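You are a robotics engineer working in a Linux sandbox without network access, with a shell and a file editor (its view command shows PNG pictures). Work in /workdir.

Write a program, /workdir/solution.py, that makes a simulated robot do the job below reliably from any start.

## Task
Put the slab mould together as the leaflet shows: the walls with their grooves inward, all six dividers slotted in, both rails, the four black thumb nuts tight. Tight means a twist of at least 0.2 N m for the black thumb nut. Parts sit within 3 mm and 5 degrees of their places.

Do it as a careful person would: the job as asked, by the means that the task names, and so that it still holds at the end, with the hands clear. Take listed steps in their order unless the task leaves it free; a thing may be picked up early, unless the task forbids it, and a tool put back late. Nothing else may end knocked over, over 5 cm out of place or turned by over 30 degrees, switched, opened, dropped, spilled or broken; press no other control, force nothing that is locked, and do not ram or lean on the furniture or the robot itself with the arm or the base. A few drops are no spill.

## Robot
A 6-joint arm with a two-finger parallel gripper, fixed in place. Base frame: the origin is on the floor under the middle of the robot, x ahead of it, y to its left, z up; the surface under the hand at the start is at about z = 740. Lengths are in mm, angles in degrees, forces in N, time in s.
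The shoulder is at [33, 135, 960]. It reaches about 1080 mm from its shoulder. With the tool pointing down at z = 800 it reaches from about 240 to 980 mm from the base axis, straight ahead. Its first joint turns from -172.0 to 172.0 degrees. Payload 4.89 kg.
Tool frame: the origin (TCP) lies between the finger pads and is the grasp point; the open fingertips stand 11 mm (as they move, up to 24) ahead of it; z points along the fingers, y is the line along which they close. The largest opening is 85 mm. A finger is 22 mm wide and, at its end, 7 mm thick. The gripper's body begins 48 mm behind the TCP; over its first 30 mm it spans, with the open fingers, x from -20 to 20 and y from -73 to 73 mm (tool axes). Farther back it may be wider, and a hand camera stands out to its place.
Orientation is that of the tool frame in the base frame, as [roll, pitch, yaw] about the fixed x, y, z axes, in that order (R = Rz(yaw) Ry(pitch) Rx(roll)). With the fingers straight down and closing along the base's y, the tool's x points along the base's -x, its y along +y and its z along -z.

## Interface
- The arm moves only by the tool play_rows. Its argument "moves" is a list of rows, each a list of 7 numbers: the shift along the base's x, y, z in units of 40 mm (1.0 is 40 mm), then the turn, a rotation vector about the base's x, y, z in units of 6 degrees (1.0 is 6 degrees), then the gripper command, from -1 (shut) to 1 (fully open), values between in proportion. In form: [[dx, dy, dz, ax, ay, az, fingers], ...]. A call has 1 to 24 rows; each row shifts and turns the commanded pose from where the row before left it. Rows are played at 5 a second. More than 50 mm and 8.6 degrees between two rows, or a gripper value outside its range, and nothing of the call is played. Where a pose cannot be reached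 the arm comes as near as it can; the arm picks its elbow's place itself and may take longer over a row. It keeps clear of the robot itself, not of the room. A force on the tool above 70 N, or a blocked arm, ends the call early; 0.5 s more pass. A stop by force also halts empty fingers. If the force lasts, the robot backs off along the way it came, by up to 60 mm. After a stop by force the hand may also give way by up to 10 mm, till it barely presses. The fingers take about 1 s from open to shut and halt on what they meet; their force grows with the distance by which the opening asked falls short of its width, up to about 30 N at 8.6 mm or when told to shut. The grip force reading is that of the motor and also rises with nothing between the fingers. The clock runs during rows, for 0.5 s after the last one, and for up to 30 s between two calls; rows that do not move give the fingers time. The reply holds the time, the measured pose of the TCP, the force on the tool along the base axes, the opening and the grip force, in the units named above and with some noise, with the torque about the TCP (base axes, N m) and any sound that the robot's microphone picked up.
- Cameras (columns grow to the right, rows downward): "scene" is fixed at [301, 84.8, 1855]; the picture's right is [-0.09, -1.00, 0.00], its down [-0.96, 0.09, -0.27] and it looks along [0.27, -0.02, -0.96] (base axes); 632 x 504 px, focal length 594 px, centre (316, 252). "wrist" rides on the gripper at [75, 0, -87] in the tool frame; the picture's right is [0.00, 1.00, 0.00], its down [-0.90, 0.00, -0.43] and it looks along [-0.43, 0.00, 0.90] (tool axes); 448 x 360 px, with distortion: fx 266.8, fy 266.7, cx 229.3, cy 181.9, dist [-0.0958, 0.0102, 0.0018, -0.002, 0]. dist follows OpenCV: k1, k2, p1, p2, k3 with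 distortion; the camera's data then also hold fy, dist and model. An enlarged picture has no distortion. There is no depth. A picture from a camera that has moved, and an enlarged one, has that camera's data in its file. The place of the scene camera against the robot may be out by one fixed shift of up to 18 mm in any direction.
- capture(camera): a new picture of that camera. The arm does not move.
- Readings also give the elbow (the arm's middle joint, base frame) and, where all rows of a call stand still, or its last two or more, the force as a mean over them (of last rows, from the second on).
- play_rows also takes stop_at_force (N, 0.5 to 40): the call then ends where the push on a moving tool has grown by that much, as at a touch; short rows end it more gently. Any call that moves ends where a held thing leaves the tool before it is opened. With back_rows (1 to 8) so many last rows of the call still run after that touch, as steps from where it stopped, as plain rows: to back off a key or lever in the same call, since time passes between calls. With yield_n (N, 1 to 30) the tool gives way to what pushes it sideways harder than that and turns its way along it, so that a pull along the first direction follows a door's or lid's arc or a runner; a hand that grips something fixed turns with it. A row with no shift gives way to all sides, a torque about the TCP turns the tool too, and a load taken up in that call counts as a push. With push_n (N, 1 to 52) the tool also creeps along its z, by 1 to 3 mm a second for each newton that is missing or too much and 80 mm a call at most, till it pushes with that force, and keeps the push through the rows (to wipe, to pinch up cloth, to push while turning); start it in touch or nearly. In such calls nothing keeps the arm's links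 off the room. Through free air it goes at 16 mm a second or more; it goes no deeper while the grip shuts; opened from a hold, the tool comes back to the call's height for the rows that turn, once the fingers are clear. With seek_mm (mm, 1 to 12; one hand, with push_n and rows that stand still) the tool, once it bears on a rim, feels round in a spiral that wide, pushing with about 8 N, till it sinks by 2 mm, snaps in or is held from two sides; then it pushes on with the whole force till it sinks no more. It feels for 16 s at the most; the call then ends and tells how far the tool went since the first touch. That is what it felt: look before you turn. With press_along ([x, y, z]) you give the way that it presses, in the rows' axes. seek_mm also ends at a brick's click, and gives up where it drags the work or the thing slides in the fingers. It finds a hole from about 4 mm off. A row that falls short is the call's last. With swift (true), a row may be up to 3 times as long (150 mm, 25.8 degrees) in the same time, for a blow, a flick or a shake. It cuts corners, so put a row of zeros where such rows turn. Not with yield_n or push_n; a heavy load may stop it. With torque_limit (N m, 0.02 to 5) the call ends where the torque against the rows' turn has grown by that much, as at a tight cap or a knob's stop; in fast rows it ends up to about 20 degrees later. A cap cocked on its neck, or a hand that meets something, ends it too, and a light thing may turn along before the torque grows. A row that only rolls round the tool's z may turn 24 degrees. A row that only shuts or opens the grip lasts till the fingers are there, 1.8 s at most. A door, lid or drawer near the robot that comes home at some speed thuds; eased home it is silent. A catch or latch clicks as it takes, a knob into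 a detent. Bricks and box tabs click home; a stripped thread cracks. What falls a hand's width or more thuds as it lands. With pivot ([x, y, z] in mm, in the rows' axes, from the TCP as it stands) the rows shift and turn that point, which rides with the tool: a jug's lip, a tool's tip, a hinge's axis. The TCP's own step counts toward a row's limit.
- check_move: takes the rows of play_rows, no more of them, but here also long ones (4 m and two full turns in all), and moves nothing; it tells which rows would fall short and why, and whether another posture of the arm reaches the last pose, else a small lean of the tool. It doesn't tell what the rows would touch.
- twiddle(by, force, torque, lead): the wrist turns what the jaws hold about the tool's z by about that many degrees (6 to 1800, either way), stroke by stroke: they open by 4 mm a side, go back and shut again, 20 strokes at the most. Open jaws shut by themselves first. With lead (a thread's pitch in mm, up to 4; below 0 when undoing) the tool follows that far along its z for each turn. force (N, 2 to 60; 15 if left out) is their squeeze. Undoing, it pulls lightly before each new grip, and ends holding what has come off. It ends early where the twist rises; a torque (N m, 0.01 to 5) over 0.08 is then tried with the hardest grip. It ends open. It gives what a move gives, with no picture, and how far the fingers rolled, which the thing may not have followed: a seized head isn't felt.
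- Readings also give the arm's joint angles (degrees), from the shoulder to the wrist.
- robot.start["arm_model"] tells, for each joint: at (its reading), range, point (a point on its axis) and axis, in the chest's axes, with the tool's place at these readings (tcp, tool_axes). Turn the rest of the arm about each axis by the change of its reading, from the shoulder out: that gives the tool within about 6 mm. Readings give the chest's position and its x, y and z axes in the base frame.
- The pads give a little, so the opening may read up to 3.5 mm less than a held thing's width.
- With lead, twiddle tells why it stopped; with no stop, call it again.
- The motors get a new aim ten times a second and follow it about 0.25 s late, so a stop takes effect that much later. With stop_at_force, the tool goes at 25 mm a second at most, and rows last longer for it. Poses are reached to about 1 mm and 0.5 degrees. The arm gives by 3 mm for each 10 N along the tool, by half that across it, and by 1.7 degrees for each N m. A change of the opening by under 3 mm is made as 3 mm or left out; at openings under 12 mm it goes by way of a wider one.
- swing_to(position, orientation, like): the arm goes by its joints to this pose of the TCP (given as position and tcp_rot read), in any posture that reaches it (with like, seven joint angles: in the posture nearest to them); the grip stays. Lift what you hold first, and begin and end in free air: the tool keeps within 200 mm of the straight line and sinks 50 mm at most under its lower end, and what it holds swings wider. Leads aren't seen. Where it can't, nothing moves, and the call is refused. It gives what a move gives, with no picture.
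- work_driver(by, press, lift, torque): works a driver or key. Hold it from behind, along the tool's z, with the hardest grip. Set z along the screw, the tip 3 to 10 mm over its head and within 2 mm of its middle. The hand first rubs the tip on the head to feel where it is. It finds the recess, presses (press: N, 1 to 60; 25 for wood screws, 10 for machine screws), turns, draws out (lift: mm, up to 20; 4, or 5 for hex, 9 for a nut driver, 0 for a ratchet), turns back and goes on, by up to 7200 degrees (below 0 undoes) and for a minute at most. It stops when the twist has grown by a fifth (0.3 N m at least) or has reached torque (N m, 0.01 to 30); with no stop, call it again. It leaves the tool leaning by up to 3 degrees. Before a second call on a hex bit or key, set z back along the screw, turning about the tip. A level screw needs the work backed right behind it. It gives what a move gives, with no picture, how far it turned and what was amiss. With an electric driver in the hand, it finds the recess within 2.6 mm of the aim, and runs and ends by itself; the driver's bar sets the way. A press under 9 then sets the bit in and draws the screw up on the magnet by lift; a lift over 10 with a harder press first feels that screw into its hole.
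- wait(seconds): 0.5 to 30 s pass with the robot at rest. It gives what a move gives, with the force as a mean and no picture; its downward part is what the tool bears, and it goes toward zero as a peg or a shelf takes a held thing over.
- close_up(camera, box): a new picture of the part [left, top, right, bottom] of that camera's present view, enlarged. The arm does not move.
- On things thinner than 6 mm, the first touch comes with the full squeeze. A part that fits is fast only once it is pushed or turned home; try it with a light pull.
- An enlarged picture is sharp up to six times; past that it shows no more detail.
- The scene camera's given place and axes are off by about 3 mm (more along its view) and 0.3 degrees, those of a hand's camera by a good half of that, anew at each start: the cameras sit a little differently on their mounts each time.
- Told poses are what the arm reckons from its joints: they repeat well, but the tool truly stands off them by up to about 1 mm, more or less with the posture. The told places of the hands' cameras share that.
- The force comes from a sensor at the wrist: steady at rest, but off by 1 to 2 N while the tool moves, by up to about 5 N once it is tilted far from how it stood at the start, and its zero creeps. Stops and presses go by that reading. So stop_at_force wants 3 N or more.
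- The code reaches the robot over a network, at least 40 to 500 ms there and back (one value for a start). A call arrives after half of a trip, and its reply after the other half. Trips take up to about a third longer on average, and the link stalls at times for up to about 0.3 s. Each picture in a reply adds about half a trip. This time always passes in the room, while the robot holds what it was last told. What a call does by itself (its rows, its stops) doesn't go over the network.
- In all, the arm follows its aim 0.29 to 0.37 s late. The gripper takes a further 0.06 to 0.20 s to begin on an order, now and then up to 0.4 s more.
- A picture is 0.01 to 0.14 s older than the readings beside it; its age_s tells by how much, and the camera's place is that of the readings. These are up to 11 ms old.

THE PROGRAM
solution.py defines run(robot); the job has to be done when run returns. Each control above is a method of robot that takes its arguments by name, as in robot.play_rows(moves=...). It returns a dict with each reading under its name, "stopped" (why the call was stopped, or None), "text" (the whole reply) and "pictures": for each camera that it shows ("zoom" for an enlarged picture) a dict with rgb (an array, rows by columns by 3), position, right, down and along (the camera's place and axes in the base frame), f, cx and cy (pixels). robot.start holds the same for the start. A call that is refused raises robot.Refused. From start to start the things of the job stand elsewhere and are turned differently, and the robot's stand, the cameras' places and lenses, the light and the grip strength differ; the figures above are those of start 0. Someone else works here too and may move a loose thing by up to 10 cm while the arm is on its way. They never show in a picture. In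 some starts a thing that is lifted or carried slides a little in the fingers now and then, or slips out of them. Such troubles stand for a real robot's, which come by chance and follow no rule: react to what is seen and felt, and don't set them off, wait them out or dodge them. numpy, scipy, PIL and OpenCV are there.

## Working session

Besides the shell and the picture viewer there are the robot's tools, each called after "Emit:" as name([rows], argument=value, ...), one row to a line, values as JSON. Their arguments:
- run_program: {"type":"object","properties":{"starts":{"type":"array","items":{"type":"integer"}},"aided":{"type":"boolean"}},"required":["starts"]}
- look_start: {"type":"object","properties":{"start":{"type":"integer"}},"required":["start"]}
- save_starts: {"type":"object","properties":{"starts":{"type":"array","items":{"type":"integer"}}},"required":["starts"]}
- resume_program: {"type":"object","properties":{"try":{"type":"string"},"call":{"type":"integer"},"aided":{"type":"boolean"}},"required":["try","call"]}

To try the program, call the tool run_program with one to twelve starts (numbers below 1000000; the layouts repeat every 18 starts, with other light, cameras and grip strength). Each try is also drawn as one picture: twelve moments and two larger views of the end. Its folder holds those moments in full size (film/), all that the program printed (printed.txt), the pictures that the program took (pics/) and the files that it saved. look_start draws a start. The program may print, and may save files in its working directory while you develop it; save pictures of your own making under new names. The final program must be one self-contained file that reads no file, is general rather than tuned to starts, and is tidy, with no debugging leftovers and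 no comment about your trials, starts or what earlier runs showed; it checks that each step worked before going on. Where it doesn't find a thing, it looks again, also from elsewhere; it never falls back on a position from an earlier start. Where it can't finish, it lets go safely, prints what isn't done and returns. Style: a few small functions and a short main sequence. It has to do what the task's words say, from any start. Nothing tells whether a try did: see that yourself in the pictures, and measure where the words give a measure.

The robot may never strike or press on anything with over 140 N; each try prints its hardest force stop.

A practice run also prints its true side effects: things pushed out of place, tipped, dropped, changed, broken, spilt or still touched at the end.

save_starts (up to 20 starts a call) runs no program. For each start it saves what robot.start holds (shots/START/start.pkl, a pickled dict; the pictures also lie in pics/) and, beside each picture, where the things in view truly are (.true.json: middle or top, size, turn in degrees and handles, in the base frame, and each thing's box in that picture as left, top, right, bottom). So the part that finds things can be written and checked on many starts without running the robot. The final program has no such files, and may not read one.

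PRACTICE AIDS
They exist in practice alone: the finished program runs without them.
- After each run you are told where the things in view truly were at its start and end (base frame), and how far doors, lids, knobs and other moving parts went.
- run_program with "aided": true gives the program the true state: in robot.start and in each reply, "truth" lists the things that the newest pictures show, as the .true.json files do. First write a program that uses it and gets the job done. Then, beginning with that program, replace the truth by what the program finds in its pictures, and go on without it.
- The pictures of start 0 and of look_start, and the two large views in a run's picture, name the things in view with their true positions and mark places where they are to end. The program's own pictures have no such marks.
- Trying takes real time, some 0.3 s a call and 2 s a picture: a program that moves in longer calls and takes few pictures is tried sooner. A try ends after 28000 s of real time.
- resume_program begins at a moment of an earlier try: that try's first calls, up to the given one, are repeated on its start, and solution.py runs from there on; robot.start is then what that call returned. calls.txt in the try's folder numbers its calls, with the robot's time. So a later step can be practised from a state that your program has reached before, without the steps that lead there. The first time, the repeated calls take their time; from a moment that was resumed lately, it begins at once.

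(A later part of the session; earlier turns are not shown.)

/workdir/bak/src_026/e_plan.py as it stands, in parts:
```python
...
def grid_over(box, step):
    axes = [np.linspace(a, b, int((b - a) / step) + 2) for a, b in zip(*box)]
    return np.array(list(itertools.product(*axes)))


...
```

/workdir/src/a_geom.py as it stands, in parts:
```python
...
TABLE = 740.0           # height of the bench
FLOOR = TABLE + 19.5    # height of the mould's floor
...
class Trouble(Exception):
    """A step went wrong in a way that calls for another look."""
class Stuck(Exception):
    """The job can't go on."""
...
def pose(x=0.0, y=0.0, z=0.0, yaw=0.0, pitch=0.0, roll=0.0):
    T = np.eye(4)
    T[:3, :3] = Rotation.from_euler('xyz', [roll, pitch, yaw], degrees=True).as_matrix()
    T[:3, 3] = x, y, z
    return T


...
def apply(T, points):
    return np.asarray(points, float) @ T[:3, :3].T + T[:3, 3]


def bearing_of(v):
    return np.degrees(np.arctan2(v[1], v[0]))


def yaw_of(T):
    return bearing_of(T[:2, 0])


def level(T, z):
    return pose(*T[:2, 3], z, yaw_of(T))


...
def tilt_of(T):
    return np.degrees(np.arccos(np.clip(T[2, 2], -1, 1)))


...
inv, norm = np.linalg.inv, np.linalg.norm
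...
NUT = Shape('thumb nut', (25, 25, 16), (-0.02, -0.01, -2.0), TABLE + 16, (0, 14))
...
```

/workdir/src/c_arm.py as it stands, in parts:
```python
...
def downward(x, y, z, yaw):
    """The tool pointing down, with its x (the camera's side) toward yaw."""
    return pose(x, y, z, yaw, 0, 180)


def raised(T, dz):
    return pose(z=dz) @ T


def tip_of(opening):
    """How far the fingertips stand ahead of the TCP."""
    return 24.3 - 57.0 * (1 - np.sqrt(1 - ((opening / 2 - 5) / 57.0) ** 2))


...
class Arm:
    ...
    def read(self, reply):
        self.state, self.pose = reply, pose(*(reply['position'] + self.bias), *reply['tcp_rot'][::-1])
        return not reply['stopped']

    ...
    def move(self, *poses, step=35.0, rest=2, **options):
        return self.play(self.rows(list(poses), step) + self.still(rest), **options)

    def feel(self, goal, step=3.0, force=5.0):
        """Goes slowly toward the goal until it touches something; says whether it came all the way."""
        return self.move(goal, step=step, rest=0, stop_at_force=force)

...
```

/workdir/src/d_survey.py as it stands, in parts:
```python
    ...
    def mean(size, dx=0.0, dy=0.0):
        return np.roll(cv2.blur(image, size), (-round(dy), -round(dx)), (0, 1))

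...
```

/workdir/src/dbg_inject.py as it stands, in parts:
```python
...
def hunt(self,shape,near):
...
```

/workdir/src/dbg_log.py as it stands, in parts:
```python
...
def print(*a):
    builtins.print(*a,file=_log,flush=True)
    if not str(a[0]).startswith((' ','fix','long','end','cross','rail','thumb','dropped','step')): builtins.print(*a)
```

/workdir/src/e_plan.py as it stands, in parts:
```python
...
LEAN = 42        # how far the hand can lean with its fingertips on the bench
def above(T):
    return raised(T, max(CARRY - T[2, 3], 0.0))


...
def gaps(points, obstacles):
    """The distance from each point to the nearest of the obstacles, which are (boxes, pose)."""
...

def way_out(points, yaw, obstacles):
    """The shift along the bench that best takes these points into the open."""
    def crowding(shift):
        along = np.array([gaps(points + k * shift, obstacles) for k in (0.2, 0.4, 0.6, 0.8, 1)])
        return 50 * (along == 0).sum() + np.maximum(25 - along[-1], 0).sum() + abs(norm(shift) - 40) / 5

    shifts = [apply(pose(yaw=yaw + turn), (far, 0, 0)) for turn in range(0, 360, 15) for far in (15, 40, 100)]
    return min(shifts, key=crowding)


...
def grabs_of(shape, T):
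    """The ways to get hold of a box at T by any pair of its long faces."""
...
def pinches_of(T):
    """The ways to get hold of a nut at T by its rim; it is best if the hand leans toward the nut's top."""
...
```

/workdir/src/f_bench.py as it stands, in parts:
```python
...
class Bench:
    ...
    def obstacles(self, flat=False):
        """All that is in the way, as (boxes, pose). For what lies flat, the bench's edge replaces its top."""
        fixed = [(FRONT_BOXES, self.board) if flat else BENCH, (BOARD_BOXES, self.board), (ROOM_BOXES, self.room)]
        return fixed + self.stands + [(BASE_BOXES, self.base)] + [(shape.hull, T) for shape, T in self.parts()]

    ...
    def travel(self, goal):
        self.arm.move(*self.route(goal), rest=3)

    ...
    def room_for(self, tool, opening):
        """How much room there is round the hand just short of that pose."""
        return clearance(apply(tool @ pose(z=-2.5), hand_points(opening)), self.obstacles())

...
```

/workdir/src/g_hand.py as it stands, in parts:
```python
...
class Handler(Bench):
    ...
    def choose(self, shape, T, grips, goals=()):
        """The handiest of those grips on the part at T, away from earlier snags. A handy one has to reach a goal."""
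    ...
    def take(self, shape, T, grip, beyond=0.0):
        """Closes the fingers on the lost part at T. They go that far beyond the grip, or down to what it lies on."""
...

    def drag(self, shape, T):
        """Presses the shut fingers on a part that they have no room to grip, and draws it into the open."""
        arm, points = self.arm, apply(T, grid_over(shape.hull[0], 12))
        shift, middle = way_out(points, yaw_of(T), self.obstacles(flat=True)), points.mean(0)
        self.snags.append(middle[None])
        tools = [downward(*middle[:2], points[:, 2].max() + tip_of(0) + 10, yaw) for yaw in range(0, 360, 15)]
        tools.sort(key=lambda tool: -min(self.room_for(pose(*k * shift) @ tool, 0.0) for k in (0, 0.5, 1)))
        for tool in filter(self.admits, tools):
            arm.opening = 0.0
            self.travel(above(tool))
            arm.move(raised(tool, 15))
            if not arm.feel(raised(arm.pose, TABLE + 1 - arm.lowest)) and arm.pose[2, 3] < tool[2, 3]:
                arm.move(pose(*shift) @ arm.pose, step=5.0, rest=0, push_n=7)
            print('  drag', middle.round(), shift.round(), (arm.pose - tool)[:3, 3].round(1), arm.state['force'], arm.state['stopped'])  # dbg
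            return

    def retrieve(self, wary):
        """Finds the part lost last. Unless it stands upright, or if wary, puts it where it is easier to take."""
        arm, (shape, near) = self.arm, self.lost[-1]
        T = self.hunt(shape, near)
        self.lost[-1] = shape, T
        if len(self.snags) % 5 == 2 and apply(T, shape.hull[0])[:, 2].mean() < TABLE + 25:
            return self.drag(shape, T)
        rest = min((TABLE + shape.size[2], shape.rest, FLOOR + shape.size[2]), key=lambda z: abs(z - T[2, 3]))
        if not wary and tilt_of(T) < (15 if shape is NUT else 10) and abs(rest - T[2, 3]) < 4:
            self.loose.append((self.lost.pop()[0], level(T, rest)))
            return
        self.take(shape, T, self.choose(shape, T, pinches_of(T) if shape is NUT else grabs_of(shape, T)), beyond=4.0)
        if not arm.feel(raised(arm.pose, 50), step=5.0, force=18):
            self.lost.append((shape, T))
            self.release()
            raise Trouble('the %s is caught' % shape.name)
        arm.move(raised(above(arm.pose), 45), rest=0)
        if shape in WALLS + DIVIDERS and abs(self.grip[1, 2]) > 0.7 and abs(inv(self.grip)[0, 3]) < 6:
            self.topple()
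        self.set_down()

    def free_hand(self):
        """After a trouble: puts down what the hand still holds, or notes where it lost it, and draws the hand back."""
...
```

View /workdir/runs/039_start65/film.png

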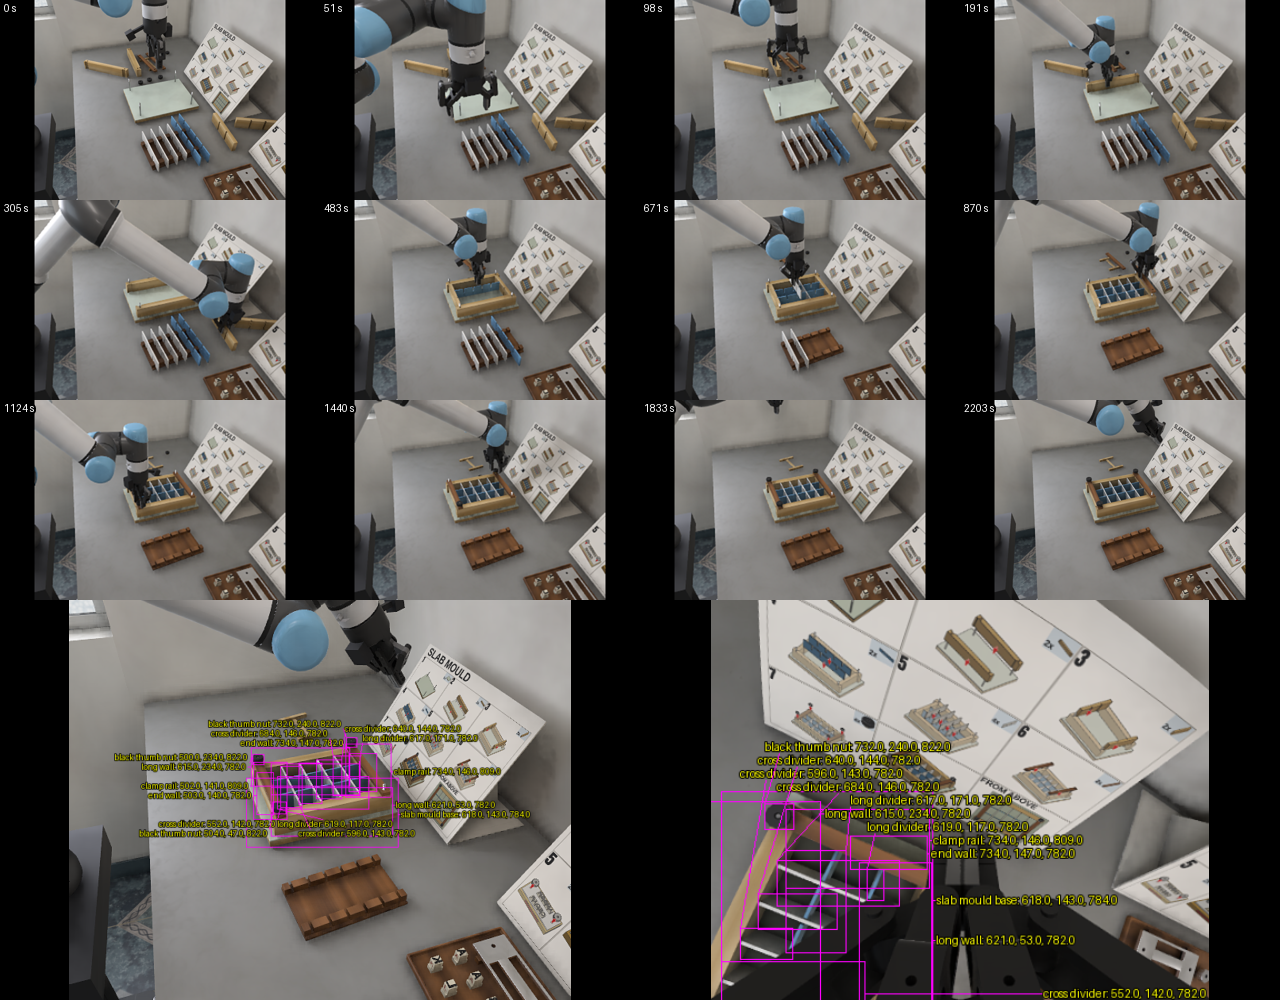

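```bash
cd /workdir && cat src/d_tumbled.py src/dbg_drag.py; ls runs/039_start65 runs/039_start65/film; ls runs/039_start65/pics | tail -3
```

```text
# ---------------------------------------------------------------- finding a part that lies any way up

# The range of tones in which each colour shows, and that of a nut's brass collar.
TONES = {WOOD: ((-1.3, 0.22, 0.03), (1, 0.9, 0.2)), LONG_DIVIDER.colour: ((-2, -1, -0.15), (1, -0.22, 0.15)),
         RAIL.colour: ((-1.3, 0.45, -0.08), (0.1, 1.2, 0.055)), NUT.colour: ((-4, -0.25, -0.15), (-0.33, 0.25, 0.04)),
         CROSS_DIVIDER.colour: ((0.2, -0.14, -0.06), (2, 0.14, 0.016))}
BRASS = (-2.2, 0.7, 0.15), (1, 3, 1)


def skin_of(shape):
    """Rows of (point, normal times weight) over a part's faces, along their rims, and over its collar if it has one."""
    if shape is NUT:
        out, up = ring(0, 0, 1, -1)[::2, :3], np.tile([0, 0, 1.0], (12, 1))
        faces = [(r * out + z * up, 2 * r * s * up) for r, z, s in ((6, 0, 1), (10, 0, 1), (10.5, -11, -1))]
        faces += [(12 * out + z * up, 35 * out) for z in (-3, -8)]
        rims = [(12.5 * out + z * up, 3 * n) for z, s in ((0, 1), (-11, -1)) for n in (out, s * up)]
        collar = [(5.5 * out - 16 * up, -30 * up), (6.5 * out - 14 * up, 25 * (out - up))]
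        return [np.vstack([np.hstack(rows) for rows in kind]) for kind in (faces, rims, collar)]
    counts, axes = np.ceil(shape.size / (12, 9, 9)).astype(int), np.vstack([np.eye(3), -np.eye(3)])

    def spread(side, normal):
        cells = np.where(side, 1, counts)
        points = ((np.array(list(np.ndindex(*cells))) + 0.5) / cells - 0.5 + side / 2 - (0, 0, 0.5)) * shape.size
        return np.hstack([points, np.tile(normal * (shape.size / cells)[side == 0].prod(), (len(points), 1))])

    rims = [spread(normal + side, normal) for normal in axes for side in axes if not normal[0] and not normal @ side]
    return [np.vstack([spread(normal, normal) for normal in axes]), np.vstack(rims)]


def covered(view, things, grow):
    """Which pixels show any of the things, which are (boxes, pose)."""
    mask = np.zeros(view.rgb.shape[:2], np.uint8)
    for boxes, T in things:
        for corners in (apply(T, grid_over(box + [[-grow], [grow]])) for box in boxes):
            if apply(inv(view.pose), corners)[:, 2].min() > 20:
                cv2.fillConvexPoly(mask, cv2.convexHull(view.project(corners).astype(np.int32)), 1)
    return mask > 0


def evidence(shape, view, room, alike, others):
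    """Maps, from -1 to 1, of where a view shows the part's colour, an edge and brass. Known things count for little."""
    t = (tones(cv2.GaussianBlur(view.rgb, (0, 0), 0.7)) - view.grey).astype(np.float32)
    if shape is NUT:  # shade is dark too, but broad
        disc = cv2.getStructuringElement(cv2.MORPH_ELLIPSE, (int(view.f / 22) * 2 + 1,) * 2)
        t[..., 0] -= np.minimum(cv2.morphologyEx(t[..., 0] * (abs(t[..., 1]) < 0.3), cv2.MORPH_CLOSE, disc), 0)
    own, brass = (np.clip((np.minimum(t - low, high - t) / (0.12, 0.1, 0.015)).min(-1), -1, 1).astype(np.float32)
                  for low, high in (TONES[shape.colour], BRASS))
    edge = np.minimum(cv2.morphologyEx(t, cv2.MORPH_GRADIENT, np.ones((3, 3)))[..., :2].max(-1) / 0.35, 1)
    known = covered(view, alike + others, 1.5)
    same = covered(view, alike, 2.5) | ~covered(view, [(WORK_BOXES, room)], 0)
    own[known] = np.maximum(own[known], -0.4)
    own[same], brass[same] = np.minimum(own[same], -0.05), 0
    maps = np.stack([own, np.where(known, 0.4 * edge, edge) - 0.2, brass])
    maps[:, view.horizon:] = 0
    return maps


def merits(shape, poses, shots):
    """For each pose, how much of the part (mm2) would lie on evidence for it, over all shots (view, evidence)."""
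    total, skin = 0.0, skin_of(shape)
    for view, maps in shots:
        M = (inv(view.pose) @ poses).astype(np.float32)
        eyes = -(M[:, None, :3, 3] @ M[:, :3, :3])[:, 0]
        for kind, (rows, image) in enumerate(zip(skin, maps)):
            p = M[:, :3, :3] @ rows[:, :3].T.astype(np.float32) + M[:, :3, 3:]
            u, v = (p[:, k] / np.maximum(p[:, 2], 1) * float(view.f) + float(view.centre[k]) for k in (0, 1))
            seen = cv2.remap(image, u, v, cv2.INTER_LINEAR)
            ahead = eyes @ rows[:, 3:].T - (rows[:, :3] * rows[:, 3:]).sum(1)
            facing = np.maximum(ahead, 0) / norm(eyes, axis=1)[:, None]
            if kind == 1:
                facing = np.minimum(10 * facing, 3 * norm(rows[:, 3:], axis=1))
            elif shape is CROSS_DIVIDER:  # its steep faces are no lighter than the bench
                seen = np.maximum(seen, seen * np.clip(poses[:, 2, :3] @ unit(rows[:, 3:]).T, 0.15, 1) ** 2)
            elif shape is NUT and kind == 0:  # it may shine
                seen = np.maximum(seen, 0.3 * seen)
            total = total + (seen * facing).sum(1)
    lowest = (poses[:, 2, :3] @ skin[-1][:, :3].T).min(1) + poses[:, 2, 3]
    return total - np.maximum(TABLE - 1 - lowest, 0) * shape.size[0] * len(shots)


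def anneal(shape, poses, shots, spread):
    """Breeds ever closer variants of the best of these poses. Gives the best one and its merit."""
    rng, middle = np.random.default_rng(0), pose(z=-shape.size[2] / 2)
    scales = np.r_[1.5, 1, 1, np.degrees(2 / np.array([shape.size[1:].max(), shape.size[0], shape.size[0]]))]
    for size in np.geomspace(spread, spread / 20, 22):
        merit = merits(shape, poses, shots)
        best = poses[np.argsort(-merit)[:40]]
        steps = 2 * size * scales * rng.normal(size=(500, 6)) * rng.random((500, 6)) ** 2
        poses = np.concatenate([best, rng.choice(best, 500) @ middle @ twist(steps) @ inv(middle)])
    return best[0], merit.max()


def guess(shape, shots, near, radius):
    """The likeliest pose of the part within about that radius."""
    rng, (x, y, _) = np.random.default_rng(0), near
    low, high = (x - radius, y - radius, TABLE + 2), (x + radius, y + radius, TABLE + 90)
    spots = rng.uniform(low, high, (int(radius * 1.5), 1000, 3))
    votes = sum(cv2.remap(cv2.dilate(maps[0], None), view.project(spots).astype(np.float32), None, cv2.INTER_LINEAR)
                for view, maps in shots)
    seeds, found = spots.reshape(-1, 3)[np.argsort(-votes.ravel())], []
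    for count in (60, 600, 3000):
        angles = rng.uniform(-1, 1, (3000, 3)) * (180, 25, 180)
        turns = Rotation.from_euler('xyz', angles, degrees=True).as_rotvec(degrees=True)
        poses = twist(np.hstack([rng.choice(seeds[:count], 3000), turns])) @ pose(z=shape.size[2] / 2)
        found.append(anneal(shape, poses, shots, 5 if shape is NUT else 14))
    return max(found, key=lambda one: one[1])[0]


def slotted(shape, T, views):
    """How plainly a divider's slots show where they would be with it at T."""
    steps = []
    for view in views:
        uv = view.project(apply(T, shape.hollows + np.array([[(0, 0, 0)], [(-7, 0, 0)], [(7, 0, 0)]])))
        slot, left, right = tones(view.sample(uv))[:, view.inside(uv, 2).all(0)]
        steps.append(np.minimum(norm(slot - left, axis=1), norm(slot - right, axis=1)))
    return np.concatenate(steps).sum()


def collar_shows(T, views):
    """Whether there is brass where the top of a nut at T would be: then it is not the right way up."""
    points = apply(T, np.vstack([ring(0, 0, r, 1)[:, :3] for r in (6, 8, 10, 12)]))
    seen = [tones(view.sample(view.project(points)[None])[0]) - view.grey for view in views]
    return any((t > BRASS[0]).all(1).mean() > 0.05 for t in seen)


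def squared(shape, T):
    """A part that is within a few degrees of lying on a face does lie on it."""
    roll, middle = wrap(4 * bearing_of(T[2, [2, 1]])) / 4, pose(z=-shape.size[2] / 2)
    return T @ middle @ pose(roll=-roll) @ inv(middle) if abs(roll) < 5 else T


def right_way_up(shape, T, views):
    """A box fits its outline turned over, too. A divider's slots tell which is its top."""
    ways = (T,) if shape is NUT else (T, T @ pose(z=-shape.size[2], roll=180))
    return max(ways, key=lambda way: slotted(shape, way, views) if shape in DIVIDERS else way[2, 2])


_play2=Arm.play
def play2(self,rows,**o):
    try: return _play2(self,rows,**o)
    except Trouble as t:
        if 'injected' in str(t): _S['job'].snags=[np.zeros((1,3))]*2
        raise
Arm.play=play2
P_DROP,MAX_DROPS,ROWS=0.5,5,(8,22)
runs/039_start65:
calls.txt
film
film.png
fit001_longdivider1_53.jpg
fit002_thumbnut1_66.jpg
log.txt
pics
printed.txt
solution.py

runs/039_start65/film:
00_0s.png
01_51s.png
02_98s.png
03_191s.png
04_305s.png
05_483s.png
06_671s.png
07_870s.png
08_1124s.png
09_1440s.png
10_1833s.png
11_2203s.png
996_zoom.png
998_zoom.json
998_zoom.png
```

```bash
cd /workdir && python3 - <<'E'
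p='src/g_hand.py'; s=open(p).read()
old=s[s.index("    def drag(self, shape, T):"):s.index("        if not arm.feel(raised(arm.pose, 50), step=5.0, force=18):")]
new='''    def drag(self, shape, T):
        """Presses the shut fingers on a part that they can't grip where it lies, and draws it into the open."""
        arm, points = self.arm, apply(T, grid_over(shape.hull[0], 12))
        shift, middle = way_out(points, yaw_of(T), self.obstacles(flat=True)), points.mean(0)
        self.snags.append(middle[None])
        if middle[2] > TABLE + 25:
            raise Trouble('the %s is hard to get at' % shape.name)
        over = pose(*middle[:2], points[:, 2].max() + 10, bearing_of(middle - arm.foot))
        tools = [over @ pose(pitch=-lean) @ downward(0, 0, tip_of(0), yaw)
                 for lean in range(0, LEAN + 1, 14) for yaw in range(0, 360, 15)]
        tools.sort(key=lambda T: -tilt_of(T) - min(self.room_for(pose(*k * shift) @ T, 0.0) for k in (0, 0.5, 1)))
        for tool in filter(self.admits, tools):
            arm.opening = 0.0
            self.travel(above(tool))
            arm.move(raised(tool, 15))
            if not arm.feel(raised(arm.pose, TABLE + 1 - arm.lowest)) and arm.pose[2, 3] < tool[2, 3]:
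                arm.move(pose(*shift) @ arm.pose, step=5.0, rest=0, push_n=7, press_along=[0, 0, -1])
            print('  drag', middle.round(), shift.round(), round(tilt_of(tool)), (arm.pose - tool)[:3, 3].round(1), arm.state['force'], arm.state['stopped'])  # dbg
            return
        raise Stuck('the %s is out of reach' % shape.name)

    def retrieve(self, wary):
        """Finds the part lost last. Unless it stands upright, or if wary, puts it where it is easier to take."""
        arm, (shape, near) = self.arm, self.lost[-1]
        T = self.hunt(shape, near)
        self.lost[-1] = shape, T
        if len(self.snags) % 5 == 2:
            return self.drag(shape, T)
        rest = min((TABLE + shape.size[2], shape.rest, FLOOR + shape.size[2]), key=lambda z: abs(z - T[2, 3]))
        if not wary and tilt_of(T) < (15 if shape is NUT else 10) and abs(rest - T[2, 3]) < 4:
            self.loose.append((self.lost.pop()[0], level(T, rest)))
            return
        try:
            grip = self.choose(shape, T, pinches_of(T) if shape is NUT else grabs_of(shape, T))
        except Trouble:
            return self.drag(shape, T)
        self.take(shape, T, grip, beyond=4.0)
'''
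s=s.replace(old,new)
s=s.replace("""        raise Stuck('the %s is out of reach' % shape.name)

""","""        raise Trouble('the %s is out of reach' % shape.name)

""")
open(p,'w').write(s)
p='src/e_plan.py'; s=open(p).read()
old=s[s.index("def way_out("):s.index("    shifts = [apply(pose(yaw=yaw + turn)")]
new='''def way_out(points, yaw, obstacles):
    """The shift along the bench that best takes these points into the open, and within easy reach."""
    def crowding(shift):
        along = np.array([gaps(points + k * shift, obstacles) for k in (0.2, 0.4, 0.6, 0.8, 1)])
        beyond = max(abs(norm((points.mean(0) + shift)[:2]) - 640) - 260, 0)
        return 50 * (along == 0).sum() + np.maximum(25 - along[-1], 0).sum() + abs(norm(shift) - 40) / 5 + 5 * beyond

'''
s=s.replace(old,new); open(p,'w').write(s)
E
./build.sh src/dbg_draw.py src/dbg_log.py src/dbg_inject.py; cat src/dbg_rec1.py src/dbg_drop.py src/dbg_topple.py src/dbg_log.py
```

```text
1681 solution.py


import pickle
REC={}
def run(robot):
    job = Job(robot); arm=job.arm
    job.find_leaflet()
    views = job.sweep()
    c = candidates(BASE, views, apply(job.board,(0,-300,0))[:2], 400)
    job.base = c[0][1]
    pack=lambda vs:[dict(rgb=v.rgb.astype(np.uint8),told=v.told,f=v.f,centre=v.centre) for v in vs]
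    D=dict(first=pack(REC['first']),views=pack(views),board=job.board,grey=arm.grey)
    pickle.dump(D, open('log.pkl', 'wb'))
    job.calibrate()
    D.update(fix=arm.fix,base=job.base)
    pickle.dump(D, open('log.pkl', 'wb'))


import pickle
def pack(vs): return [dict(rgb=cv2.imencode('.png',v.rgb.astype(np.uint8))[1],told=v.told,f=v.f,centre=v.centre) for v in vs]
def run(robot):
    start=int(os.getcwd().split('start')[-1]); rng=np.random.default_rng(start)
    job=Job(robot); arm=job.arm; LOG=[]; TR=[]
    cu=robot.close_up
    def close_up(**k):
        r=cu(**k); TR.extend(r.get('truth',[])); return r
    robot.close_up=close_up
    job.survey()
    todo=[(shape,seat,mate,slide) for shape,seats,mate,slide in STEPS for seat in seats]
    build=(0,1,2,3,4,5,6,7,9,12,12,12)[start%12]
    def record(shape,near):
        job.held=None; arm.opening=85.; TR.clear(); views=[]
        for turn,dx,dy in ((0,40,-120),(0,40,0),(0,40,120),(180,-40,120),(180,-40,0),(180,-40,-120)):
            views+=job.view_from_above(np.r_[near[:2],TABLE]+job.board[:3,:2]@(dx,dy),turn)
        known=[T for s,T in job.loose if s is shape]+[job.base@p for s,p in job.placed if s is shape]
        ts=[t for t in TR if t['name'].endswith(shape.name) and not any(norm(np.array(t['centre'])-apply(K,(0,0,-shape.size[2]/2)))<9 for K in known+FALLEN)]
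        t=min(ts,key=lambda t:norm(np.array(t['centre'])-near)) if ts else None; close=[]
        print('dropped',shape.name,t and (t['centre'],t['tilt'],(np.array(t['centre'])-near)[:2].round(),apply(inv(job.base),t['centre']).round()))
        if t:
            for turn,dx,dy in ((0,30,-90),(0,30,90),(180,-30,0)):
                if job.view_from_above(np.r_[t['centre'][:2],TABLE]+job.board[:3,:2]@(dx,dy),turn):
                    uv=arm.pixels([t['centre']])[0]; tile=np.array([448,360])/(6 if shape is NUT else 2)
                    c=np.clip(uv-tile/2,0,[448,360]-tile); close.append(arm.picture(np.r_[c,c+tile]))
            FALLEN.append(pose(*t['centre'])@pose(z=shape.size[2]/2))
        LOG.append(dict(name=shape.name,near=near,truth=t,views=pack(views),close=pack(close),fix=arm.fix,grey=arm.grey,base=job.base,board=job.board,room=job.room,
            loose=[(s.name,T) for s,T in job.loose],placed=[(s.name,T) for s,T in job.placed],stands=job.stands,foot=arm.foot))
        pickle.dump(LOG,open('log.pkl','wb'))
    FALLEN=[]; drops=0
    for k,(shape,seat,mate,slide) in enumerate(todo):
        print(shape.name,k,arm.state['clock'])
        try:
            if k<build and not drops: job.fit_part(shape,seat,mate,slide); continue
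            if drops>=7: break
            drops+=1
            job.pick(shape,seat)
            tool=min((job.base@w@inv(job.grip) for w in ways_round(shape,seat)),key=lambda T:abs(arm.joints(T)[1]))
            a,b=job.lane(above(arm.pose)),job.lane(above(tool))
            rows=arm.rows([above(arm.pose),a,*arm.between(a,b)]); n=int(len(rows)*(rng.uniform(.7,1) if drops==1 else rng.uniform(.15,.8)))
            rows=rows[:n+4]
            for r in range(max(n-3,1),len(rows)): rows[r]=rows[r][:6]+[(shape.size[1]+14)/42.5-1]
            arm.opening=shape.size[1]+14; arm.play(rows[-24:] if len(rows)<=24 else rows); raise Trouble('test drop')
        except Trouble as e:
            print(' ',e)
            if str(e)!='test drop': drops+=1
            if job.holding() and str(e)!='test drop': arm.move(above(arm.pose))
            near=job.lost.pop()[1] if job.lost else arm.pose[:3,3].copy()
            arm.move(above(arm.pose)); arm.grip(85.)
            try: record(shape,near)
            except Trouble as e: print('record failed',e); return


NAMES={'long wall':LONG_WALL,'end wall':END_WALL,'long divider':LONG_DIVIDER,'cross divider':CROSS_DIVIDER,'clamp rail':RAIL,'black thumb nut':NUT}
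def run(robot):
    start=int(os.getcwd().split('start')[-1]); n=start//18%6
    arm=Arm(robot); S=np.array([390.,-60])
    def go(T,**k): return arm.move(*arm.between(arm.pose,T),**k)
    def truth(name,near,tag=None):
        r=robot.close_up(camera='wrist',box=[0,0,448,360]); ts=[t for t in r['truth'] if t['name']==name]
        t=min(ts,key=lambda t:norm(np.array(t['centre'])[:2]-near[:2])) if ts else None
        if tag: print(' ',tag,t and (t['centre'],t['yaw'],t['tilt'],apply(inv(arm.pose),t['centre']).round(1)),arm.state['grip_width'],arm.state['stopped'])
        return t
    def near_yaw(x,y,z,yaw): return min((downward(x,y,z,yaw+k) for k in (0,180)),key=lambda T:abs(arm.joints(T)[1]))
    for name,at in (('cross divider',(482,-263)),('long divider',(615,-293)),('end wall',(741,-272)),('long wall',(472,322))):
        shape=NAMES[name]; L,W,H=shape.size; print(' ',name)
        arm.opening=W+16; go(downward(*at,960,180+bearing_of(at))); t=truth(name,np.array(at))
        go(near_yaw(*t['centre'][:2],905,t['yaw'])); arm.move(raised(arm.pose,shape.rest-shape.hold[1]+tip_of(W)-arm.pose[2,3]),step=20.); arm.grip(0)
        arm.move(raised(arm.pose,905-arm.pose[2,3])); T=near_yaw(*S,905,90); go(T)
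        lean=T@pose(roll=25 if W<10 else 45); go(lean); arm.move(raised(lean,-80),rest=0); arm.move(raised(lean,-150),step=4.,stop_at_force=3); arm.move(raised(arm.pose,3))
        arm.grip(W+30); arm.move(arm.pose@pose(z=-60))
        for trial in range(2):
            arm.opening=66; go(downward(*S,960,180)); t=truth(name,S,'lies')
            if not t or t['tilt']<60: break
            T=near_yaw(*t['centre'][:2],790,t['yaw']); go(raised(T,60)); arm.move(T)
            depth=W if W<10 else (6,6,10,10,W-1,W-1)[n]
            arm.opening=54; arm.move(raised(T,TABLE+W+tip_of(54)+6-790))
            if W<10:
                arm.move(raised(arm.pose,-14),step=1.,stop_at_force=3,rest=0); z=arm.pose[2,3]; f=arm.state['force']
                arm.move(raised(arm.pose,2.2)); print('  touch',round(z-tip_of(54)-TABLE,1),f,round(arm.pose[2,3]-z,1),arm.state['force'])
            else: arm.move(raised(arm.pose,TABLE+W-depth+tip_of(H)-arm.pose[2,3]))
            arm.grip(0); print('  closed',arm.state['grip_width'],arm.state['force']); arm.move(raised(arm.pose,900-arm.pose[2,3])); truth(name,S,'lifted')
            tilt=(100,105,110,115,100,110)[n] if W<10 else (115,125,115,125,120,130)[n]+(0 if W<20 else 5)
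            first=arm.joints(downward(*S,900,0))[0]
            side=min((90,-90),key=lambda k:abs(wrap(first+k-yaw_of(arm.pose))))
            z=900+242*np.sin(np.radians(tilt-90))
            go(pose(*S,z,first)@downward(0,0,0,side)); up=pose(*S,z,first)@pose(pitch=tilt)@downward(0,0,0,side)
            go(up); truth(name,S,'up%d'%tilt); arm.grip(H+12 if W<10 else H+22); truth(name,S,'open'); arm.grip(0); truth(name,S,'shut')
            down=pose(*S,900,first)@downward(0,0,0,side); go(raised(down,z-900)); arm.move(raised(down,-90)); truth(name,S,'down')
            arm.move(raised(arm.pose,-70),step=3.,stop_at_force=3,rest=0); arm.move(raised(arm.pose,1.5)); print('  tips',round(arm.pose[2,3]-TABLE-tip_of(W),1))
            arm.grip(max(13,W+5)); arm.move(raised(arm.pose,TABLE+H-shape.hold[1]+tip_of(W)-arm.pose[2,3]),step=5.); truth(name,S,'caged'); arm.grip(0); arm.move(raised(arm.pose,30)); t=truth(name,S,'again')
            T=arm.pose.copy()
            if trial==0:
                lean=raised(T,40)@pose(roll=25 if W<10 else 45); go(lean); arm.move(raised(lean,-75),step=4.,stop_at_force=3); arm.move(raised(arm.pose,3)); arm.grip(W+30); arm.move(arm.pose@pose(z=-60))
            else:
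                arm.move(raised(T,905-T[2,3])); go(near_yaw(560+40*list(NAMES).index(name),45,905,90)); arm.move(raised(arm.pose,-75)); arm.grip(W+16); arm.move(raised(arm.pose,100))


import os,time
np.set_printoptions(suppress=True,linewidth=200)
_fit=fit; _n=[0]
def fit(pieces,T,views,blockers,sigma):
    T2,share=_fit(pieces,T,views,blockers,sigma)
    if views and views[0].f>300 and (SAVE_ALL or share<0.7):
        _n[0]+=1
        cv2.imwrite('fit%03d_%s_%02d.jpg'%(_n[0],pieces[-1][0].name.replace(' ','')+str(len(pieces)),int(share*99)),montage([overlay(pieces,T2,v,blockers) for v in views],3))
    return T2,share
SAVE_ALL=False
import sys,builtins
_log=open('log.txt','w')
def print(*a):
    builtins.print(*a,file=_log,flush=True)
    if not str(a[0]).startswith((' ','fix','long','end','cross','rail','thumb','dropped','step')): builtins.print(*a)
```

Emit:
run_program(starts=[102], aided=true)

```text
start 102: the program ran to its end; ended at 2733 s after 1156 calls; force stops 0; side effects: none; picture: runs/040_start102/film.png
truly, at the start (base frame, mm): slab mould base middle [620.0, -82.0, 784.0], turned -6.0 degrees; long wall middle [470.0, 286.0, 762.0], turned -107.0 degrees; end wall middle [772.0, -374.0, 762.0], turned -70.0 degrees; long divider middle [652.0, -350.0, 769.0], turned -73.0 degrees; clamp rail middle [716.0, 250.0, 756.0], turned -90.0 degrees; long wall middle [600.0, 213.0, 762.0], turned -86.0 degrees; end wall middle [886.0, -382.0, 762.0], turned 71.0 degrees; long divider middle [685.0, -340.0, 769.0], turned -73.0 degrees; clamp rail middle [770.0, 250.0, 756.0], turned -90.0 degrees; cross divider middle [522.0, -389.0, 769.0], turned -73.0 degrees; cross divider middle [555.0, -380.0, 769.0], turned -73.0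 degrees; cross divider middle [587.0, -370.0, 769.0], turned -73.0 degrees; cross divider middle [620.0, -360.0, 769.0], turned -73.0 degrees; black thumb nut middle [724.0, 85.0, 748.0], turned 26.0 degrees; black thumb nut middle [793.0, 424.0, 748.0], turned 72.0 degrees; black thumb nut middle [673.0, 411.0, 748.0], turned -6.0 degrees
truly, at the end (base frame, mm): slab mould base middle [619.0, -81.0, 784.0], turned -6.0 degrees; long wall middle [629.0, 9.0, 782.0], turned -6.0 degrees; end wall middle [504.0, -70.0, 782.0], turned 84.0 degrees; long divider middle [616.0, -109.0, 782.0], turned -6.0 degrees; clamp rail middle [504.0, -70.0, 809.0], turned 85.0 degrees; long wall middle [610.0, -172.0, 782.0], turned -6.0 degrees; end wall middle [735.0, -92.0, 782.0], turned -96.0 degrees; long divider middle [622.0, -55.0, 782.0], turned 174.0 degrees; clamp rail middle [734.0, -92.0, 809.0], turned 84.0 degrees; cross divider middle [684.0, -88.0, 782.0], turned -95.0 degrees; cross divider middle [554.0, -75.0, 782.0], turned -95.0 degrees; cross divider middle [641.0, -84.0, 782.0], turned 85.0 degrees; cross divider middle [597.0, -79.0, 782.0], turned -95.0 degrees; black thumb nut middle [744.0, 1.0, 822.0], turned -77.0 degrees; black thumb nut middle [513.0, 23.0, 822.0], turned -3.0 degrees; black thumb nut middle [725.0, -185.0, 822.0], turned -116.0 degrees
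The mould is together and its nuts are tight.
```

```bash
cd /workdir; grep -v 'settle\|  seen\|  mould\|  held\|  grip\|  sides\|  closed\|  press' runs/040_start102/log.txt | cut -c1-170 | sed -n 1,100p
```

```text
fix [-1.26  0.67  2.98 -0.19 -0.11  0.02 -1.39 -3.21 -0.   -0.18 -0.1  -0.02] [0.24 0.2  0.29 0.36 0.19 0.09]
step long wall 102.8
  loose [  -0.52   -1.13    0.08    0.36    0.05 -179.83] [0.99] 3
  DROP [604.  94. 905.] [-32. 174. 146.]
long wall: injected
  hunt 0 [575.2 205.4 752.3] 88 2.28 [2, 2, 2, 2] True
  truth [([575, 206, 752], 90, [-72, 283, -7])]
  toppled 28.9
  down 0 15.0 [ 0.4 -0.3  0.6] [609. 204. 764.]
  loose [  -0.06    0.24    0.41   -0.04    0.03 -179.7 ] [0.97] 3
  lerr [-1.1  1.1] 180
  DROP [603.  80. 905.] [-32. 160. 146.]
long wall: injected
  hunt 0 [611.2 188.9 762.4] 0 1.69 [2, 2, 2, 2] True
  truth [([612, 190, 762], 180, [-34, 271, 3])]
  down 0 4.0 [0.8 0.5 0.2] [608. 204. 776.]
  loose [ -0.15   0.53   0.47  -0.03   0.   179.86] [0.98] 3
  lerr [-0.7  0.4] 180
  lower True [0.07 0.01 0.13] [ 0.52 -0.17 -0.02] [-0.9, 1.1, 5.1] [-0.05, 0.26, 0.01]
step long wall 493.9
  loose [  -0.46    0.16   -0.12    0.24    0.06 -179.94] [0.98] 3
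  rim [ 0.7 -0.2 47.2] [2.9, 0.9, -2.8]
  seek [-0.5  0.4  0.1] [0.5, 0.4, 2.5]  it sank and bears again, or is h
  lower False [-0.42 -5.27 -0.16] [-0.52  0.4   0.12] [0.5, 0.4, 2.5] [0.04, 0.35, -0.04]
step end wall 577.2
  loose [ -1.05  -0.01   0.96  -0.18   0.01 179.82] [0.98] 2
  lower True [ 0.02 -0.1  -0.02] [0.37 0.25 0.48] [-0.2, 0.8, 3.6] [-0.14, 0.05, 0.03]
step end wall 647.2
  loose [-0.3  -0.58  1.41 -0.41 -0.12 -0.26] [0.94] 2
  lower True [0.25 0.07 0.  ] [ 0.75 -0.08  0.56] [0.8, 1.4, 3.3] [-0.32, 0.18, -0.02]
step long divider 722.0
  loose [-0.21  0.01  0.02 -0.19  0.03 -0.1 ] [0.98] 2
  DROP [ 684. -342.  905.] [  90. -252.  145.]
long divider: injected
  hunt 0 [ 684.8 -340.9  769.2] 1 6.36 [2, 2, 2, 2] True
  truth [([685, -340, 769], 0, [90, -250, 9])]
  loose [-0.16  0.29  0.04 -0.01  0.04  0.04] [0.96] 2
long divider: stopped in row 1: the held thing left the tool
  hunt 0 [ 684.6 -340.7  769.4] 1 6.3 [2, 2, 2, 2] True
  truth [([685, -339, 769], 0, [91, -248, 9])]
  down 0 3.0 [0.6 0.2 0. ] [528. 253. 784.]
  loose [-0.4  -0.24  0.18 -0.21  0.02 -0.03] [0.98] 2
  lower True [0.08 0.12 0.1 ] [0.17 0.23 0.42] [0.9, 0.7, 3.9] [-0.08, 0.29, -0.02]
step long divider 1032.0
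  loose [ 0.46  0.44 -0.    0.06 -0.01 -0.06] [0.94] 2
long divider: stopped in row 5: the held thing left the tool
  hunt 0 [529.9 252.  761.6] 2 6.25 [2, 2, 2, 1] True
  truth [([530, 253, 762], 0, [-122, 325, 3])]
  loose [ 0.91  0.38 -0.1   0.02 -0.02  0.04] [0.93] 2
  lower True [ 0.08  0.1  -0.06] [-0.35  0.41  0.57] [0.5, 1.7, 5.3] [-0.03, 0.24, -0.04]
step cross divider 1173.6
  loose [-0.42 -0.09 -0.16 -0.23  0.03 -0.13] [1.0] 2
  lower True [0.28 0.08 0.08] [ 0.18 -0.13 -0.05] [0.0, 0.6, 2.0] [-0.04, 0.02, -0.01]
step cross divider 1248.0
  loose [-0.35 -0.26 -0.03 -0.11  0.01 -0.07] [1.0] 2
  DROP [ 587. -370.  905.] [  -4. -289.  145.]
cross divider: injected
  hunt 0 [ 586.7 -370.6  768.9] 1 2.17 [1, 1, 1, 1] True
  truth [([587, -369, 769], 0, [-4, -288, 8])]
  loose [ 0.06 -0.25 -0.08  0.01 -0.02  0.03] [1.0] 2
cross divider: stopped in row 7: the held thing left the tool
  hunt 0 [ 586.8 -370.3  769. ] 1 2.15 [1, 1, 1, 1] True
  truth [([587, -370, 769], 0, [-4, -289, 9])]
  down 0 4.4 [ 0.6  0.2 -0.4] [568. 204. 783.]
  loose [-0.93  0.3  -0.13  0.15 -0.02 -0.08] [1.0] 2
  lower True [ 0.26 -0.02  0.01] [ 0.05 -0.04  1.22] [-0.5, 1.0, 5.1] [-0.05, 0.08, -0.02]
step cross divider 1535.8
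  loose [-0.46 -0.38 -0.08 -0.3   0.02 -0.04] [1.0] 2
  lower True [ 0.34 -0.02  0.16] [ 0.05 -0.37 -0.  ] [-0.3, 0.5, 3.7] [0.1, 0.01, -0.01]
step cross divider 1601.4
  loose [-1.18  0.29 -0.17 -0.2   0.02 -0.11] [1.0] 2
  lower True [ 0.33 -0.04  0.06] [0.08 0.12 0.38] [-0.7, 0.9, 5.3] [0.02, 0.06, 0.01]
step rail 1674.9
  loose [ 0.2  -0.2  -0.14  0.   -0.01  0.03] [0.98] 2
  lower True [-0.01 -0.19  0.04] [0.63 0.45 0.71] [-0.4, 1.8, 3.5] [-0.42, 0.16, -0.09]
step rail 1739.0
  loose [-0.28 -0.73 -0.32  0.   -0.01 -0.14] [0.93] 2
  lower True [ 0.07 -0.01 -0.02] [-0.33  0.14 -0.01] [-0.6, 0.3, 4.0] [0.2, 0.0, 0.0]
step thumb nut 1815.2
  loose [ 0.02 -0.56 -0.02  0.01  0.03  0.  ] [0.9] 1
  lower False [ 0.11 -0.11 -0.07] [0.79 0.82 5.39] [0.2, 0.7, 2.1] [-0.13, -0.08, -0.05]
  twiddle [  0.5   0.7   1.   -0.1   0.2 139.6] None 1040.0 7
  twiddle [  0.5   1.4   2.9  -0.3  -0.7 139.7] None 1040.0 7
  twiddle [ 0.5  0.9  1.   0.3  0.1 71. ] the twist at the wrist rose to the torque asked for 96.0 3
step thumb nut 2043.4
  loose [ 0.49  0.62 -0.02  0.03 -0.01  0.  ] [0.88] 1
  lower False [-0.07 -0.   -0.  ] [0.49 0.06 4.8 ] [0.4, 0.3, 0.6] [-0.17, 0.05, -0.03]
  twiddle [  1.    0.7   0.3  -1.4   0.4 139.6] None 1040.0 7
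  twiddle [  1.4   0.3   0.9  -1.5  -0.6 139.8] None 1040.0 7
  twiddle [ 1.2  0.5  0.9  0.1 -0.2 57.3] the twist at the wrist rose to the torque asked for 96.0 3
step thumb nut 2265.5
  loose [-0.85  0.29 -0.02  0.03  0.01  0.  ] [0.94] 1
  lower False [-0.02 -0.02  0.05] [ 1.15 -0.51  4.57] [2.2, 0.0, 0.0] [-0.09, 0.28, -0.04]
  twiddle [  0.1  -0.1   2.5  -0.1  -0.4 139.5] None 1040.0 7
  twiddle [  0.1  -0.    4.5  -0.   -0.5 139.3] None 1040.0 7
  twiddle [-0.1  0.2  0.8  0.3 -0.3 64.3] the twist at the wrist rose to the torque asked for 95.0 3
step thumb nut 2505.7
  loose [ 0.7   0.4  -0.02  0.03  0.    0.  ] [0.93] 1
  lower False [ 0.08 -0.19  0.04] [0.81 0.32 4.89] [1.9, 0.8, 1.3] [-0.15, 0.23, -0.02]
  twiddle [  1.2   0.2  -0.1  -1.2   0.3 140. ] None 1040.0 7
```

```bash
cd /workdir && grep -n -i 'left the tool' runs/039_start102/calls.txt | head; sed -n 1,5p runs/039_start102/calls.txt; awk '$0 ~ / 5[6-9][0-9]\./' runs/039_start102/calls.txt | cut -c1-140 | head -40
```

```text
1 1.1 s play_rows
2 6.2 s play_rows
3 6.4 s close_up
4 9.6 s play_rows
5 9.8 s close_up
311 566.4 s play_rows
312 569.2 s play_rows
313 569.5 s close_up
314 569.8 s close_up
315 571.7 s play_rows
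316 575.6 s play_rows
317 579.0 s play_rows
318 581.3 s play_rows
319 581.5 s close_up
320 584.2 s play_rows
321 585.7 s play_rows
322 587.7 s play_rows
323 588.8 s play_rows
324 593.1 s play_rows
325 593.3 s close_up
326 597.9 s play_rows
327 598.2 s close_up
```

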